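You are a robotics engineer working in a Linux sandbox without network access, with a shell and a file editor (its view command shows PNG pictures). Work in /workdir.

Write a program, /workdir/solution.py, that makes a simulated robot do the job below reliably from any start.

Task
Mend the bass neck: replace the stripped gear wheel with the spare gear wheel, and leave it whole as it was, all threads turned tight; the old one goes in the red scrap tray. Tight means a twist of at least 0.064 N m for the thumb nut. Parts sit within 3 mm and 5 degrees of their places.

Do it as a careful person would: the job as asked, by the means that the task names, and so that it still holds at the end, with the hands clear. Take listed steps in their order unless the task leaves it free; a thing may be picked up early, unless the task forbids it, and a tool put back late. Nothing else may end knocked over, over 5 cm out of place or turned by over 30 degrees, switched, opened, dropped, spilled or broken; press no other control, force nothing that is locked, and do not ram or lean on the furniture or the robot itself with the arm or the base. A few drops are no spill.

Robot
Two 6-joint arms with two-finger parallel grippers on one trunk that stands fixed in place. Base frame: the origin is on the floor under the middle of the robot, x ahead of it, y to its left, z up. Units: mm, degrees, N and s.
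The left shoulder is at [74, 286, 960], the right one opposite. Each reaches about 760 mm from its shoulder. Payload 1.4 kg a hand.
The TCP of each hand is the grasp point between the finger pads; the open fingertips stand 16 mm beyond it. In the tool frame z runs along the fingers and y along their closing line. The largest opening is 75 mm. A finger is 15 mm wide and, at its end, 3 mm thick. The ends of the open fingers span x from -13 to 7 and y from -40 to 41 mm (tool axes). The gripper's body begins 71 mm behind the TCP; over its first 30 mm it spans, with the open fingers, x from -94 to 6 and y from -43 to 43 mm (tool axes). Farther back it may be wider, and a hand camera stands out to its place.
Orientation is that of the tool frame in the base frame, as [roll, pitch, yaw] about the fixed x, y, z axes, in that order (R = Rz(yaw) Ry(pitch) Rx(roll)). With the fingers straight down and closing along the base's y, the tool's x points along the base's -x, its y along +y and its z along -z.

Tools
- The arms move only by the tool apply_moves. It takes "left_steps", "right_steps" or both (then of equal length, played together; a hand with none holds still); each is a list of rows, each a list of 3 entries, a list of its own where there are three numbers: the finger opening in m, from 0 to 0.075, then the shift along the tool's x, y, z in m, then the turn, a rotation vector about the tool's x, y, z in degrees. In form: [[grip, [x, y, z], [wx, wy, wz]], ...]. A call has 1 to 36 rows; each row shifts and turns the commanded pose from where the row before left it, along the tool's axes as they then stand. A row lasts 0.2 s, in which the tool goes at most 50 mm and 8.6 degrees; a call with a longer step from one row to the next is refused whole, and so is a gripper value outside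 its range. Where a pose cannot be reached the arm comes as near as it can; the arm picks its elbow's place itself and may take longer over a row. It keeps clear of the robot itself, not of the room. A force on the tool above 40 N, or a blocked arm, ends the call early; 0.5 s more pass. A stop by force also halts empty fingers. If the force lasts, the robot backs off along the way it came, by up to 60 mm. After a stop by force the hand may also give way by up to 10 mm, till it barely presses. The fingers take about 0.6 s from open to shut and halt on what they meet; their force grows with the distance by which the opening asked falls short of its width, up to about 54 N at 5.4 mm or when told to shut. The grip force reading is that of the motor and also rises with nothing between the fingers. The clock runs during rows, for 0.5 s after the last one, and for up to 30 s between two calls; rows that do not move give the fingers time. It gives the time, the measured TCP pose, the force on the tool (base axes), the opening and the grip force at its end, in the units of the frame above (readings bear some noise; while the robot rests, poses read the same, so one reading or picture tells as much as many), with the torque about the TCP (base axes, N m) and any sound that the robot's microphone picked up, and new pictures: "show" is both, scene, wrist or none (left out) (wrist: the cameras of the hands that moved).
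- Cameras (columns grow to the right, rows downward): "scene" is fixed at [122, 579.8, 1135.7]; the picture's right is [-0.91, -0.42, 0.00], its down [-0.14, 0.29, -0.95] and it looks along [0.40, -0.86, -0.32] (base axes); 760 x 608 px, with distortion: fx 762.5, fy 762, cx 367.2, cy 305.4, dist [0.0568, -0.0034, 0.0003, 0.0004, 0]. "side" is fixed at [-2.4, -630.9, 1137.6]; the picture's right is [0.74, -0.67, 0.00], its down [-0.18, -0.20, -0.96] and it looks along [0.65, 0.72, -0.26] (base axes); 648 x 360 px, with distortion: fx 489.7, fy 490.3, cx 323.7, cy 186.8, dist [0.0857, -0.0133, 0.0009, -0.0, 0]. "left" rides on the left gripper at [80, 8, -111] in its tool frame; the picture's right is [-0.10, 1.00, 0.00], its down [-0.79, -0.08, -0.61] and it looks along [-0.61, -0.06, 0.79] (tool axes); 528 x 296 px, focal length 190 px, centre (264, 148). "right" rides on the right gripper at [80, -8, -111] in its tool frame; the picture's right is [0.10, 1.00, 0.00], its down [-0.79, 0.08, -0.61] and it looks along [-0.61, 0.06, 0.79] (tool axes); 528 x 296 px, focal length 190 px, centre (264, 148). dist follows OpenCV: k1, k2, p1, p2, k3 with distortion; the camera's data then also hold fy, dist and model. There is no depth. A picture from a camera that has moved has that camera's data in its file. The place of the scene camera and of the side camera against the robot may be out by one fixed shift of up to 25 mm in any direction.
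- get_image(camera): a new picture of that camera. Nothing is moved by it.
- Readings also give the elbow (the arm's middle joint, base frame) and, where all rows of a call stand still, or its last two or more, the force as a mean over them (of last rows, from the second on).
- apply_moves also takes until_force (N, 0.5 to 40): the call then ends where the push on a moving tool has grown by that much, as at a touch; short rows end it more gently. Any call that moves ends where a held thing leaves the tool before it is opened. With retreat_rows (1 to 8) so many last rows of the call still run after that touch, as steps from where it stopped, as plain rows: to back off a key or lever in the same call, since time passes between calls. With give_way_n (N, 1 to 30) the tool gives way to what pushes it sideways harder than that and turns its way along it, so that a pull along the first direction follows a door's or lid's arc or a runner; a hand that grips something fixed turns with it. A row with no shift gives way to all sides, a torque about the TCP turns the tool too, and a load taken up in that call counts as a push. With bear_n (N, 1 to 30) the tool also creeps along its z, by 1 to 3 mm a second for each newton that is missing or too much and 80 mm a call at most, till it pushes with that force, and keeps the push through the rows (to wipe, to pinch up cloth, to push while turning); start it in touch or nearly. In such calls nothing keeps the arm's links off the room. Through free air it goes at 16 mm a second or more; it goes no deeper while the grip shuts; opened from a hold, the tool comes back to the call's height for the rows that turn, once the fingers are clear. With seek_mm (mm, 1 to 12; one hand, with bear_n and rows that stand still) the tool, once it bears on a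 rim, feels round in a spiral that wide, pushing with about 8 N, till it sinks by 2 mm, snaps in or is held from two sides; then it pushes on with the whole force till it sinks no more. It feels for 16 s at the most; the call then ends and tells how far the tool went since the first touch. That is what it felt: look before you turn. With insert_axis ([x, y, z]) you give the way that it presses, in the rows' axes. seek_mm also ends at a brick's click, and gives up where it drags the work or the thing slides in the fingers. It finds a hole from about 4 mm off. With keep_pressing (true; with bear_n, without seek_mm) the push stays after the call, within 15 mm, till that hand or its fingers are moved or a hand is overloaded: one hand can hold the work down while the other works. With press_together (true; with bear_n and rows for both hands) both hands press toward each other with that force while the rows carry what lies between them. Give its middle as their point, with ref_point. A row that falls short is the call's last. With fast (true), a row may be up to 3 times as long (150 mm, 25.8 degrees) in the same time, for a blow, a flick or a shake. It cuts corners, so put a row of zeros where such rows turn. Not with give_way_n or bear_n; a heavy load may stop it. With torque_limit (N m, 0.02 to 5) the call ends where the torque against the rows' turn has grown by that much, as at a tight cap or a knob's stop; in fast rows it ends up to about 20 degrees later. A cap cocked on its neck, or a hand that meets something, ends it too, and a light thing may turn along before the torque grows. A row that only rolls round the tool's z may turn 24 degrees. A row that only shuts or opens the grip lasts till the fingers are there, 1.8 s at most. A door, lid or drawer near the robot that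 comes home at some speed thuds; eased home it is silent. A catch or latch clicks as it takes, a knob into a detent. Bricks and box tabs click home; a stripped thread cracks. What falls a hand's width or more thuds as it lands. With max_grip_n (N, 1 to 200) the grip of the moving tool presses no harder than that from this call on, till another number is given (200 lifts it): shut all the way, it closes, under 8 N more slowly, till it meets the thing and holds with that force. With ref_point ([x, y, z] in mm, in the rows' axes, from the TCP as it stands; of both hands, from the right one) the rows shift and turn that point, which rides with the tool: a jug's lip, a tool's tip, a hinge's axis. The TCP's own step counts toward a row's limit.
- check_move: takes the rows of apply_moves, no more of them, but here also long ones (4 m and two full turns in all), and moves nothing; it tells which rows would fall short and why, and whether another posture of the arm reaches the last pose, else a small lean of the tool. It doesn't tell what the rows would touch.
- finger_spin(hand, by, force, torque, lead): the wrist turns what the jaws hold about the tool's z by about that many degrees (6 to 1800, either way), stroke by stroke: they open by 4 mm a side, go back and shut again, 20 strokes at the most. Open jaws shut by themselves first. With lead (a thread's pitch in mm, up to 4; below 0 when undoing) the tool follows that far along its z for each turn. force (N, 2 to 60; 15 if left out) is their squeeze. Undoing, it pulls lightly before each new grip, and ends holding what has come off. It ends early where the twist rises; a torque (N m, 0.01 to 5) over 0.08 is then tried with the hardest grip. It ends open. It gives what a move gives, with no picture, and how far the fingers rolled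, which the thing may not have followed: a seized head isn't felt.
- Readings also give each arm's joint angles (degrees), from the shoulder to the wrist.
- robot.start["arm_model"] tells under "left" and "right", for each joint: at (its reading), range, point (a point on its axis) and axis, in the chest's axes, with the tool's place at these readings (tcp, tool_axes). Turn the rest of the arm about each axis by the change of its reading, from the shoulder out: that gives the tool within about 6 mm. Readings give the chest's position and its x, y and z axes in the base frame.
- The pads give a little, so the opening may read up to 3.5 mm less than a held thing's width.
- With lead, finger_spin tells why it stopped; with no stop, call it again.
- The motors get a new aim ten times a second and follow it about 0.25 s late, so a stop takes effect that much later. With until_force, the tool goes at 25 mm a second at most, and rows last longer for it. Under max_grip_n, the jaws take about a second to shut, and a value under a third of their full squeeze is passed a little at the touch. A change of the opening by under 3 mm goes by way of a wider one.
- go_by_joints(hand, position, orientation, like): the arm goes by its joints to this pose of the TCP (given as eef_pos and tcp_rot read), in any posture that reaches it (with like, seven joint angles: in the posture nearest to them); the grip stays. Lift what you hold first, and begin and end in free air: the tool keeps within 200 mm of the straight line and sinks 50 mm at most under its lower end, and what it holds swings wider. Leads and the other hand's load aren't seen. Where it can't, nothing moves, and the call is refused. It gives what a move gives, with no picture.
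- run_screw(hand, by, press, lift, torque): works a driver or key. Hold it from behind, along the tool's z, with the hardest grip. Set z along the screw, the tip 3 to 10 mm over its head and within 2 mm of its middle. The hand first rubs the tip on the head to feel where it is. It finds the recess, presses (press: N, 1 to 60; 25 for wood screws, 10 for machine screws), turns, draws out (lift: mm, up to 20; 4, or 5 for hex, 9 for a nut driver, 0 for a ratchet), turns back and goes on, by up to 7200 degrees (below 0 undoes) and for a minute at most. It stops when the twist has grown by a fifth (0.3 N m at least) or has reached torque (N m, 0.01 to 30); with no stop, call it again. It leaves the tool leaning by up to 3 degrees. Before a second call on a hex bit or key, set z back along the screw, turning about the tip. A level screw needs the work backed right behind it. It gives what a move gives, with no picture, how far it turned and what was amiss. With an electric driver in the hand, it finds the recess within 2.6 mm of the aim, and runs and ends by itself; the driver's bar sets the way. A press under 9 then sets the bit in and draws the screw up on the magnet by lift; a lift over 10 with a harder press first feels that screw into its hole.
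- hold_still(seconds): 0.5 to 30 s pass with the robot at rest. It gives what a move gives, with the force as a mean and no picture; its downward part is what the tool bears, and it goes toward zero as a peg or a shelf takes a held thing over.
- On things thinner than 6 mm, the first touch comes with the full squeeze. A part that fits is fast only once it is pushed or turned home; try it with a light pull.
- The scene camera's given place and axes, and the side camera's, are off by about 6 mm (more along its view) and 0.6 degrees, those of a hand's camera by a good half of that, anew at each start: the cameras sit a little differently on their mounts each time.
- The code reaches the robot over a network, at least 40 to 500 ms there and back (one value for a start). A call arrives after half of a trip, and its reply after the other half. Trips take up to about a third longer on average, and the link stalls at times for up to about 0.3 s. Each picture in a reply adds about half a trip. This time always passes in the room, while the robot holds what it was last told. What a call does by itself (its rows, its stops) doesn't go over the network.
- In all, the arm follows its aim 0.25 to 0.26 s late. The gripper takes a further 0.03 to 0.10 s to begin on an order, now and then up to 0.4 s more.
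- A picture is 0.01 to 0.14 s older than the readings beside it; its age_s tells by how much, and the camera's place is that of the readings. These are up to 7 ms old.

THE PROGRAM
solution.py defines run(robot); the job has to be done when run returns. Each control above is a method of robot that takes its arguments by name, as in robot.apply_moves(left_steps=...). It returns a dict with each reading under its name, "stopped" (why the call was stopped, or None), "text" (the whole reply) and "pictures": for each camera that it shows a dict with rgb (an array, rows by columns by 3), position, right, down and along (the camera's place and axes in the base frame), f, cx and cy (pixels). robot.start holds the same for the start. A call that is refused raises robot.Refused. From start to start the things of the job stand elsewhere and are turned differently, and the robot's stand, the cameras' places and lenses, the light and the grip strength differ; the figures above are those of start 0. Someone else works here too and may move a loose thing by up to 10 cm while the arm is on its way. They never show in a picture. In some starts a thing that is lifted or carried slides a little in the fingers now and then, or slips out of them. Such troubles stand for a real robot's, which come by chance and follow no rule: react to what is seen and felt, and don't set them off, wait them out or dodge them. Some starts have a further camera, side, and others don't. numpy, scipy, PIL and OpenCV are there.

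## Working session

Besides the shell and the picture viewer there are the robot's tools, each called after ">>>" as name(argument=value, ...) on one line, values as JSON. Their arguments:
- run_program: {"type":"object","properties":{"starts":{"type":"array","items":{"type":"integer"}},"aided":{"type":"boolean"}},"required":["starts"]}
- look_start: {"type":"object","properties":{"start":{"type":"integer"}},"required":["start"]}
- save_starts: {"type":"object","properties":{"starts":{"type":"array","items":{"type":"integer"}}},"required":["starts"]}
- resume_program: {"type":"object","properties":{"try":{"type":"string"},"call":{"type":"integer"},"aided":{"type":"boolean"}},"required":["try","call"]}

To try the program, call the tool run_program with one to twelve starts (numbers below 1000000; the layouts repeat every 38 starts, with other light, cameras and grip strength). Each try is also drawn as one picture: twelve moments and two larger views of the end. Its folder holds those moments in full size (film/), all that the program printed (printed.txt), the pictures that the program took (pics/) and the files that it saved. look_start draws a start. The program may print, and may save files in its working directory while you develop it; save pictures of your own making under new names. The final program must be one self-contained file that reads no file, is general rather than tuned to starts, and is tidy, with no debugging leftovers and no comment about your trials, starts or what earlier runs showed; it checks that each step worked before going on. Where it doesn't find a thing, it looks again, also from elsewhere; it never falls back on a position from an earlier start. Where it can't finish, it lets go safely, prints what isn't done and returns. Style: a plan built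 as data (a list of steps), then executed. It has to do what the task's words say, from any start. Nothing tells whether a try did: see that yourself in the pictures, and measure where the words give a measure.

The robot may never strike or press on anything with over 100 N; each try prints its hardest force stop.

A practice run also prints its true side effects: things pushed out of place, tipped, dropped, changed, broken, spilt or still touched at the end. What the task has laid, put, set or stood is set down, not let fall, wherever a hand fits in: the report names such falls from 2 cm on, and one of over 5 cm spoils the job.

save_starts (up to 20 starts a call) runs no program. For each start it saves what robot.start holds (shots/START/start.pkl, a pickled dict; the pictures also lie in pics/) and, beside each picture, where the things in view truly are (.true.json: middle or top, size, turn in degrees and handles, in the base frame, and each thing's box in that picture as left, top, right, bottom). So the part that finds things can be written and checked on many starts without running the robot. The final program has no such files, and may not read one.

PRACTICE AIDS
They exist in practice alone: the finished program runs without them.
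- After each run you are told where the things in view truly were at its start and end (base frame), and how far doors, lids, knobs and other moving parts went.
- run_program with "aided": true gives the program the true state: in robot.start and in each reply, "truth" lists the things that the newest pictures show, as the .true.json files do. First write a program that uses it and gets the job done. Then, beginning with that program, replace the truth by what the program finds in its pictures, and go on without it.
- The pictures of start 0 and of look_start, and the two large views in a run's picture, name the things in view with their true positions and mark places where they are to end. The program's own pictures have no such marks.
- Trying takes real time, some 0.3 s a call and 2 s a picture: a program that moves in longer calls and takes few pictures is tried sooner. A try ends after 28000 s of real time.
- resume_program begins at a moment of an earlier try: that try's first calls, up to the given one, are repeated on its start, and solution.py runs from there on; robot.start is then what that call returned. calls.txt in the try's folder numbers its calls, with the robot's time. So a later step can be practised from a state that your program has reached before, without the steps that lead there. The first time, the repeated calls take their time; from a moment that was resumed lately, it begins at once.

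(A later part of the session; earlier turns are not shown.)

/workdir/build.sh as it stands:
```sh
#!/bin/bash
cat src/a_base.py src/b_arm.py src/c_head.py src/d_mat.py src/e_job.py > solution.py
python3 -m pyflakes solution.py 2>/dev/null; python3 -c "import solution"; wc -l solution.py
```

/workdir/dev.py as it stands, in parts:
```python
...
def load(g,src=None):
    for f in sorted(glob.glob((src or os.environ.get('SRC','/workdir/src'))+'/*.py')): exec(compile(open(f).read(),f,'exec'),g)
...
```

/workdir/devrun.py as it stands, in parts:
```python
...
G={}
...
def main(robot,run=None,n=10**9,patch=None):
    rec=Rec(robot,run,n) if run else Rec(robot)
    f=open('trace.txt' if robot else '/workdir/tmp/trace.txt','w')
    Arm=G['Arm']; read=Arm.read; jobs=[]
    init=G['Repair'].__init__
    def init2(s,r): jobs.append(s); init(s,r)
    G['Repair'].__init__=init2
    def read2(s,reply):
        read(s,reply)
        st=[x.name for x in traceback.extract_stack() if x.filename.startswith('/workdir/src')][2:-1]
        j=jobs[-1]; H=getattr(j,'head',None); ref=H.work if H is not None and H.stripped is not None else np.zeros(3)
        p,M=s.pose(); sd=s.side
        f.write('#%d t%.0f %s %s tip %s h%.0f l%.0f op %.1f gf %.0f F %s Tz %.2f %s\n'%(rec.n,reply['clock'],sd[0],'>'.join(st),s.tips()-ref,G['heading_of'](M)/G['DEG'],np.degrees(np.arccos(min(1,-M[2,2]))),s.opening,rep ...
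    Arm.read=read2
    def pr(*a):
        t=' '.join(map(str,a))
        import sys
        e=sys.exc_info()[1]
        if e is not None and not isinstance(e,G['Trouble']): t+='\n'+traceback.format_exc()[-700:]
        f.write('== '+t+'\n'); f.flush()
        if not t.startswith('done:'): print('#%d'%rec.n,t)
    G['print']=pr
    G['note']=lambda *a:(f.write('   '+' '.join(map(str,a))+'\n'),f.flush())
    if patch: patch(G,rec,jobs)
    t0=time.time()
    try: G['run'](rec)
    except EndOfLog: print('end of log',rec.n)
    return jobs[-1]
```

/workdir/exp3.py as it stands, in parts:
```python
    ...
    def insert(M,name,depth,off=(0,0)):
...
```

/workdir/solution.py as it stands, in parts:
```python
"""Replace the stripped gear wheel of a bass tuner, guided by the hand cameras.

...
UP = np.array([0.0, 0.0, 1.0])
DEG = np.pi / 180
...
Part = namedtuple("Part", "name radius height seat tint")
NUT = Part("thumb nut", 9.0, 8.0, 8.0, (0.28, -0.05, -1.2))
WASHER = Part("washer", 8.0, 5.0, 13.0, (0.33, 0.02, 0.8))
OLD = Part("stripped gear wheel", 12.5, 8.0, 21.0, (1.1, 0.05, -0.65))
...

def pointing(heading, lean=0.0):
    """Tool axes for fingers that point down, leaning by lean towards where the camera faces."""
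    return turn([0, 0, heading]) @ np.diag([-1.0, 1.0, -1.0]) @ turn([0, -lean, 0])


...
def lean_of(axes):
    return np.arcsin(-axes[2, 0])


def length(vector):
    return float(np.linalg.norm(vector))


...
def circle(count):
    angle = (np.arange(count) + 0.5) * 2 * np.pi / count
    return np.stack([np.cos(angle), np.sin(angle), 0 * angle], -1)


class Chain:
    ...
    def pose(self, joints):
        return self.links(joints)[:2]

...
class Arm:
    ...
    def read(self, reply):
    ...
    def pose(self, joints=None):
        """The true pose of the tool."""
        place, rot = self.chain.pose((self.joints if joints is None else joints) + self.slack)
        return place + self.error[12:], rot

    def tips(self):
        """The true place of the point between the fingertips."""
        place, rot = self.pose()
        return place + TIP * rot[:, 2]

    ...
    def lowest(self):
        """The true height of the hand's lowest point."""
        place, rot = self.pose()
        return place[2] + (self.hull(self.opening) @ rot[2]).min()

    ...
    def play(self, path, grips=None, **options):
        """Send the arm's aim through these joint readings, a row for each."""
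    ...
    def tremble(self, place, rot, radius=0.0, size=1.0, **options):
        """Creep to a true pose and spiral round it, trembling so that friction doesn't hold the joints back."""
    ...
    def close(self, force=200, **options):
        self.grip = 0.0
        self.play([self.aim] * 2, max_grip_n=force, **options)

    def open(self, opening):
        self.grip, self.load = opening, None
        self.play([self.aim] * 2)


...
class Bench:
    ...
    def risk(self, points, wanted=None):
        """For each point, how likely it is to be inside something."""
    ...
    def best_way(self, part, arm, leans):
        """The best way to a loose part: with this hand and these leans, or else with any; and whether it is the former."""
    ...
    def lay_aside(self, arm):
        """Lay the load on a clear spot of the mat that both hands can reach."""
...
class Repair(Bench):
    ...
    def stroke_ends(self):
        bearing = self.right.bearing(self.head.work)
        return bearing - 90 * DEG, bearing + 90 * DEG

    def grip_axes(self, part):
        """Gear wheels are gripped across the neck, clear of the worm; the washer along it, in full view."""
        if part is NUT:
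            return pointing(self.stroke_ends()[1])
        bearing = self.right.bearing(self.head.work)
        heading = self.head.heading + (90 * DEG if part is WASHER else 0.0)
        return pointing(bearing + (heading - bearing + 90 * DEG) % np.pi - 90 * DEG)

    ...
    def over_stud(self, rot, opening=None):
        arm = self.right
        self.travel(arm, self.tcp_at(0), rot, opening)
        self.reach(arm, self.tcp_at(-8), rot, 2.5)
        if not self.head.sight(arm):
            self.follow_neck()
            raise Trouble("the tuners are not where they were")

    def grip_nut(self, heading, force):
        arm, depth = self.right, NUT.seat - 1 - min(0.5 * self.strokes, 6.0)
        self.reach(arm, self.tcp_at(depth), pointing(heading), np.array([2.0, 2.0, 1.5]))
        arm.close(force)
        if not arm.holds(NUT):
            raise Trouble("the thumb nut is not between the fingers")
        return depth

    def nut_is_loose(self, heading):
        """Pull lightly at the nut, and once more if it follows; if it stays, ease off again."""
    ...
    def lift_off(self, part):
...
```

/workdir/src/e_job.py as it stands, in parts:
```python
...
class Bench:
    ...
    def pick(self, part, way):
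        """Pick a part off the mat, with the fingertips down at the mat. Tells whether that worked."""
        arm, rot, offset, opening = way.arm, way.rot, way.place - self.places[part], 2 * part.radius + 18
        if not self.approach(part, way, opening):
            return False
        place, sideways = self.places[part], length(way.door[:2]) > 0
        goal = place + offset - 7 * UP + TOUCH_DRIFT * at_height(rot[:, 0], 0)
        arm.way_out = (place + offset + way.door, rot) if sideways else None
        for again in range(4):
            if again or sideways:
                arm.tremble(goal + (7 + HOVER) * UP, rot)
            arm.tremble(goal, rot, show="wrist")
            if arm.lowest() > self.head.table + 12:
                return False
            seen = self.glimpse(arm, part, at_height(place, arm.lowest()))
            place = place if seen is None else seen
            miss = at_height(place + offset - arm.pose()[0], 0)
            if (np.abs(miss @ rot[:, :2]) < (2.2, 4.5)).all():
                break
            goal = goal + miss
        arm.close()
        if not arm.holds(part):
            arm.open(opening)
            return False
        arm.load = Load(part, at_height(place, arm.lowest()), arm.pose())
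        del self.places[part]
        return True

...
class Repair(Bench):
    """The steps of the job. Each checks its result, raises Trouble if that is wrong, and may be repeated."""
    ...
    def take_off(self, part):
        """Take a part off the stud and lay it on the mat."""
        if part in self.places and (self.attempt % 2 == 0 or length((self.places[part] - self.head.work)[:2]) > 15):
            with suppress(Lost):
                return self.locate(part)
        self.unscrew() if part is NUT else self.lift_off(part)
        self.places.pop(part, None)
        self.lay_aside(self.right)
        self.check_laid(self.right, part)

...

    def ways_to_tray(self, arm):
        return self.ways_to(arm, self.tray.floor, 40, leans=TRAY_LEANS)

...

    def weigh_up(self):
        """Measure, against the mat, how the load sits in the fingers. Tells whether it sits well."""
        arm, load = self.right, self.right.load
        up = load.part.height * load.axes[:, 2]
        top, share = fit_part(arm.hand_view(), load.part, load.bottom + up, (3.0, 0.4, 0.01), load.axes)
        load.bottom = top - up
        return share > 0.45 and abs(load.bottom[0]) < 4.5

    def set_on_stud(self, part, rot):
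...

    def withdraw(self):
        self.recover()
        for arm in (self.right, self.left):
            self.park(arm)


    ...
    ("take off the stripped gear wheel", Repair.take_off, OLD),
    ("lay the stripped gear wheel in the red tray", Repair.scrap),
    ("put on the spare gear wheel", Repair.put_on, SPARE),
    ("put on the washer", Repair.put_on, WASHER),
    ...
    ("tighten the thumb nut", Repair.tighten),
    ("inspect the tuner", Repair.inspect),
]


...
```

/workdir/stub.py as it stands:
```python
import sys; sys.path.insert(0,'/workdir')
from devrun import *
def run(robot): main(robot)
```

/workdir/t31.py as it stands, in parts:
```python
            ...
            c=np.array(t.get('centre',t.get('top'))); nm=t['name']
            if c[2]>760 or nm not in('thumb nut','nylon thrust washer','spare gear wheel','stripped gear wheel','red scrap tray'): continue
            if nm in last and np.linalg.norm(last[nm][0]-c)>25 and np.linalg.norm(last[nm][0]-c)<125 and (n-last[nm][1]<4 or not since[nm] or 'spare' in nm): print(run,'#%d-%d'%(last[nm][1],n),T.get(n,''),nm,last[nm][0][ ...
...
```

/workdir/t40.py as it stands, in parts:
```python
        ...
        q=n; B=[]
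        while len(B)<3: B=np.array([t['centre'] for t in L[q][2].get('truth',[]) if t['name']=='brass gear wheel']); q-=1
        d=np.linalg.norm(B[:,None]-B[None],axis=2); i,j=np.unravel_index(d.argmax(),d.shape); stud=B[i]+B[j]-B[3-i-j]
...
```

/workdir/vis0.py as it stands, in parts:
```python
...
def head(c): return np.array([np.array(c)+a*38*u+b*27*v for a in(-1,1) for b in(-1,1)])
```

```bash
cd /workdir; cat > exp11.py <<'E'
import sys; sys.path.insert(0,'/workdir')
import os; os.environ['SRC']='/workdir/old/src_v5'
from devrun import *
def run(robot):
    class Done(BaseException): pass
    def patch(G,rec,jobs):
        G['print']=lambda *a:None; A=G['Arm']; close=A.close; rng=np.random.default_rng()
        def c2(a,*x,**k):
            if rec.n<103: return close(a,*x,**k)
            A.close=close; j=jobs[-1]; H=j.head
            for part,name in ((G['NUT'],'thumb nut'),(G['WASHER'],'nylon thrust washer'),(G['OLD'],'stripped gear wheel')):
                for k in range(4):
                    try:
                        if part is not G['NUT']: j.lift_off(part)
                        elif k:
                            h=j.stroke_ends()[1]; j.over_stud(G['pointing'](h),34); j.grip_nut(h,30); j.nut_is_loose(h)
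                        a.load=None; a.grip=a.opening+4; a.play([a.aim]*6); j.over_stud(j.grip_axes(G['WASHER']),50)
                    except G['Trouble'] as t: print(name,t); break
                    tr=a.reply['truth']; B=[np.array(t['centre']) for t in tr if t['name']=='brass gear wheel']
                    T=[t for t in tr if t['name']==name and not any(np.linalg.norm((t['centre']-b)[:2])<5 for b in B)]
                    print(rec.n,name,[(t['centre'],t['tilt']) for t in T])
                    if not T or np.hypot(T[0]['centre'][0]-404,T[0]['centre'][1]+61)>4: break
                else:
                    try:
                        if part is G['NUT']:
                            j.over_stud(G['pointing'](h),34); j.grip_nut(h,30); j.nut_is_loose(h); a.load=G['Load'](part,a.tips(),a.pose()); j.lay_aside(a)
                        else: j.lift_off(part); j.lay_aside(a)
                    except G['Trouble'] as t: print(name,t)
            raise Done
        A.close=c2
    try: main(robot,'029_start150',103,patch)
    except Done: pass
E
cp exp11.py solution.py
```

```text
(no output)
```

>>> resume_program(try="029_start150", call=103, aided=true)

```text
start 150: the program ran to its end; ended at 847 s after 154 calls; force stops 0; side effects: none; picture: runs/037_start150/film.png
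truly, at the start (base frame, mm): brass gear wheel middle [458.0, -115.0, 805.0], turned 135.0 degrees; nylon thrust washer middle [458.0, -115.0, 812.0], turned 135.0 degrees; brass gear wheel middle [496.0, -76.0, 805.0], turned 135.0 degrees; nylon thrust washer middle [496.0, -76.0, 812.0], turned 135.0 degrees; spare gear wheel middle [280.0, -23.0, 744.0], turned -146.0 degrees; nylon thrust washer middle [404.0, -61.0, 812.0], turned 135.0 degrees; brass gear wheel middle [443.0, -23.0, 805.0], turned 135.0 degrees; nylon thrust washer middle [443.0, -23.0, 812.0], turned 135.0 degrees; thumb nut middle [458.0, -115.0, 818.0], turned 135.0 degrees; thumb nut middle [496.0, -76.0, 818.0], turned 135.0 degrees; thumb nut middle [404.0, -61.0, 818.0], turned 135.0 degrees; thumb nut middle [443.0, -23.0, 818.0], turned 135.0 degrees; stripped gear wheel middle [404.0, -61.0, 805.0], turned 135.0 degrees; red scrap tray top [577.0, 57.0, 744.0], turned -67.0 degrees; red pole magnet middle [339.0, 144.0, 752.0], turned -45.0 degrees; blue pole magnet middle [371.0, 113.0, 752.0], turned -45.0 degrees
truly, at the end (base frame, mm): brass gear wheel middle [458.0, -115.0, 805.0], turned 135.0 degrees; nylon thrust washer middle [458.0, -115.0, 812.0], turned 135.0 degrees; brass gear wheel middle [496.0, -77.0, 805.0], turned 135.0 degrees; nylon thrust washer middle [496.0, -77.0, 812.0], turned 135.0 degrees; spare gear wheel middle [280.0, -23.0, 744.0], turned -146.0 degrees; nylon thrust washer middle [318.0, 72.0, 742.0], turned 75.0 degrees; brass gear wheel middle [442.0, -23.0, 805.0], turned 135.0 degrees; nylon thrust washer middle [442.0, -23.0, 812.0], turned 135.0 degrees; thumb nut middle [458.0, -115.0, 818.0], turned 135.0 degrees; thumb nut middle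 [496.0, -76.0, 818.0], turned 135.0 degrees; thumb nut middle [330.0, 24.0, 744.0], turned 44.0 degrees; thumb nut middle [442.0, -23.0, 818.0], turned 135.0 degrees; stripped gear wheel middle [282.0, 32.0, 744.0], turned -149.0 degrees; red scrap tray top [577.0, 57.0, 744.0], turned -67.0 degrees; blue pole magnet middle [371.0, 113.0, 752.0], turned -45.0 degrees; red pole magnet middle [339.0, 144.0, 752.0], turned -45.0 degrees
107 thumb nut [([404.0, -61.0, 824.0], 0)]
118 thumb nut [([404.0, -61.0, 824.0], 0)]
129 thumb nut [([404.0, -61.0, 824.0], 0)]
140 thumb nut [([404.0, -61.0, 824.0], 0)]
162 nylon thrust washer [([405.0, -61.0, 812.0], 0)]
172 nylon thrust washer [([404.0, -61.0, 812.0], 0)]
183 nylon thrust washer [([405.0, -61.0, 812.0], 0)]
193 nylon thrust washer [([404.0, -61.0, 812.0], 0)]
215 stripped gear wheel [([405.0, -61.0, 805.0], 0)]
225 stripped gear wheel [([404.0, -61.0, 805.0], 0)]
235 stripped gear wheel [([404.0, -61.0, 805.0], 0)]
245 stripped gear wheel [([404.0, -61.0, 805.0], 0)]
```

```bash
cd /workdir; cp good_v3.py solution.py; cat > t41.py <<'E'
import sys; from devrun import *
j=main(None,sys.argv[1],int(sys.argv[2]),patch=lambda G,r,j:G.update(print=lambda *a:None))
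N={}; load(N,'/workdir/src'); globals().update({k:v for k,v in N.items() if k[0]!='_'}); from builtins import print
j.__class__=Repair; j.left.__class__=j.right.__class__=Arm; H=j.head; H.__class__=Head; j.space.__class__=Space; j.failed=[]; j.attempt=0
ys=np.arange(200,-161,-20); print('    '+''.join('%7d'%y for y in ys))
for x in range(480,159,-20):
    row='%4d'%x
    for y in ys:
        p=np.array([x,y,H.table]); j.places={}
        if j.risk(p+np.vstack([14*circle(10),0*UP])+UP).max()>0: row+='      .'; continue
        j.places={OLD:p}
        try: w,_=j.best_way(OLD,j.right,(0,)); row+=' %s%3d%2s'%(w.arm.side[0],round(lean_of(w.rot)/DEG),'XX' if w.risk>40 else '' if w.risk<4 else '%d'%w.risk)
        except Trouble: row+='  NONE '
    print(row,flush=True)
E
(SRC=/workdir/old/src_v5 OMP_NUM_THREADS=1 python t41.py 029_start150 135 > tmp/a.txt 2>&1 &  SRC=/workdir/old/src_v5 OMP_NUM_THREADS=1 python t41.py 029_start157 135 > tmp/b.txt 2>&1; wait); cat tmp/a.txt tmp/b.txt
```

```text
end of log 136
        200    180    160    140    120    100     80     60     40     20      0    -20    -40    -60    -80   -100   -120   -140   -160
 480      .      . l  0   l  0   l  0   l  0   l  0   l  0   l-25 4 l-30XX      .      .      .      .      .      .      .      .      .
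 460      .      . l  0   l  0   l  0   l  0   l  0   l-15   l-30 4      .      .      .      .      .      .      .      .      .      .
 440      .      .      .      . l  0   l  0   r  0   r  0 4      .      .      .      .      .      .      .      .      .      . r  016
 420      .      .      .      .      . l 20   r  0        .      .      .      .      .      .      .      .      .      . r-2515 r  0  
 400      .      .      .      .      . r  0 7 r  0   r  0        .      .      .      .      .      .      .      . l-25XX r-25 9 r  012
 380      .      .      .      .      .      . r  0   r  0   r  0        .      .      .      .      .      . l-30XX l-30XX r 55 5      .
 360      .      .      .      .      .      . r  0   r  0   r  0   r  0        .      .      .      . l-3030 l-2513 l-1510      .      .
 340      .      .      .      .      . r  0 6 r  0   r  0   r  0   r  0   r  0        .      . r-3015 l-15 7 l  0 7      .      .      .
 320      .      .      .      . l  0   r  0   r  0   r  0   r  0   r  0   r  0   r  0   r  0   r  0   l  0 7      .      .      .      .
 300      . l-15   l  0 7 l  0   r  0   r  0   r  0   r  0   r  0   r  0        .      . r  0   r  011 r  0 5      .      .      .      .
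 280      . l-30 9 l-15   l  0   r  0   r  0   r  0   r  0   r  0   r  0        .      .      .      .      .      .      .      .      .
 260      .      .      . l  0   l  0   r  0 6 r  0   r  0   r  0   r  0        .      .      .      .      .      .      .      .      .
 240      .      .      . l  0   l  0   r  0 5 r  0   r  0   r  0   r  0   r  0        .      .      .      .      .      .      .      .
 220      .      . l-3012 l-25   l-25   l-25   l-30   l-25   l-30   r-25        .      .      .      .      .      .      .      .      .
 200      .      . l-3039 l-3012 l-30   l-30   l-30    NONE  l-30        .      .      .      .      .      .      .      .      .      .
 180      .  NONE   NONE   NONE   NONE   NONE   NONE   NONE       .      .      .      .      .      .      .      .      .      .      .
 160  NONE   NONE   NONE   NONE   NONE   NONE   NONE       .      .      .      .      .      .      .      .      .      .      .      .
end of log 136
        200    180    160    140    120    100     80     60     40     20      0    -20    -40    -60    -80   -100   -120   -140   -160
 480      .      .      .      . l  0   l 10   l 10   l 10   l  0   l  0   l-25        .      .      .      .      .      .      .      .
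 460      .      .      .      .      .      . l  0   l  0   l 10   l 50        .      .      .      .      .      .      .      .      .
 440      .      .      .      .      .      .      . l 20   l  0   r  0        .      .      .      .      .      .      .      . r-30XX
 420      .      .      .      .      .      .      .      . l 20   r  0   r  0        .      .      .      .      .      .      . r 55XX
 400      .      .      .      .      .      .      .      .      . r  0   r  0   r  0        .      .      .      .      . l-30XX l-30 5
 380      . l 35XX      .      .      .      .      .      .      . r  0   r  0   r  0   r  0        .      . r-3013 l-25   l-25 4 l-15 5
 360      .      . l 1035      .      .      .      .      . l  0   r  0   r  0   r  0   r  0   r  0   r  0   r  0 5 l  0   l  0        .
 340      .      .      . l-1524      .      .      . l  0   r  0   r  0   r  0   r  0   r  0   r  0   r  0   r  0   r  0   r  0 4      .
 320      .      .      .      . l-15 4 r  011 r  0 7 r  0   r  0   r  0   r  0        .      . r  0   r  0   r  0   r  0        .      .
 300      .      .      .      . l  0 8 r  0 4 r  0   r  0   r  0   r  0        .      .      . r  0   r  0   r  0        .      .      .
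 280      .      .      . l-2513      . l-15   r  0 4 r  0   r  0   r  0   r  0        . r  0   r  0   r  0        .      .      .      .
 260      .      . l 1038      .      .      . r  0 5 r  0   r  0   r  0   r  0   r  0   r  0   r  0        .      .      .      .      .
 240      .      .      .      .      .      . l  0   r  0   r  0   r  0   r  0   r  0   r  0        .      .      .      .      .      .
 220      .      .      .      .      . l  011 l  0   r  0 4 r  0   r  0   r  0   r  0   r  0        .      .      .      .      .      .
 200 l-2522      .      .      . l-3013 l-30   l-25   l-25   l-30   l-25   r-15   r-15        .      .      .      .      .      .      .
 180      .      .      . r-3035 r-3015 r-30 7 r-30   r-30   r-30   r-25   r-30 7      .      .      .      .      .      .      .      .
 160      .      .  NONE   NONE   NONE   NONE   NONE   NONE   NONE   NONE       .      .      .      .      .      .      .      .      .
```

```bash
cd /workdir; python - <<'E'
p='src/e_job.py'; s=open(p).read()
def rep(a,b):
    global s
    assert s.count(a)==1,a
    s=s.replace(a,b)
rep('''            arm.tremble(goal, rot, show="wrist")
            if arm.lowest()''','''            arm.tremble(goal, rot, size=0.6, show="wrist")
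            if arm.lowest()''')
rep('''        """Measure, against the mat, how the load sits in the fingers. Tells whether it sits well."""''',
'''        """Measure once more, against the mat, how the load sits in the fingers. Tells whether it sits well."""''')
rep('''        load.bottom = top - up
        return share > 0.45 and abs(load.bottom[0]) < 4.5
''','''        slid = top - up - load.bottom
        load.bottom = load.bottom + slid / 2
        return share > 0.45 and length(slid) < 4.0 and abs(load.bottom[0]) < 4.5
''')
rep('''        """Take a part off the stud and lay it on the mat."""
        if part in self.places and (self.attempt % 2 == 0 or length((self.places[part] - self.head.work)[:2]) > 15):
''','''        """Take a part off the stud and lay it on the mat. A part that has slipped may be there already."""
        strayed = length((self.places.get(part, self.head.work) - self.head.work)[:2]) > 15
        if strayed or (self.attempt and self.attempt % 2 == 0):
''')
rep('''    ("lay the stripped gear wheel in the red tray", Repair.scrap),
''','')
rep('''    ("inspect the tuner", Repair.inspect),
''','''    ("inspect the tuner", Repair.inspect),
    ("lay the stripped gear wheel in the red tray", Repair.scrap),
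''')
# keep the methods in the order of the plan
a=s.index("    def ways_to_tray(self"); b=s.index("    def weigh_up(self")
block=s[a:b]; s=s[:a]+s[b:]
rep("    def withdraw(self):",block+"    def withdraw(self):")
open(p,'w').write(s)
E
./build.sh; rm -rf old/src_v6; cp -r src old/src_v6; cp solution.py cand_v6.py; cp stub.py solution.py
```

```text
1645 solution.py
```

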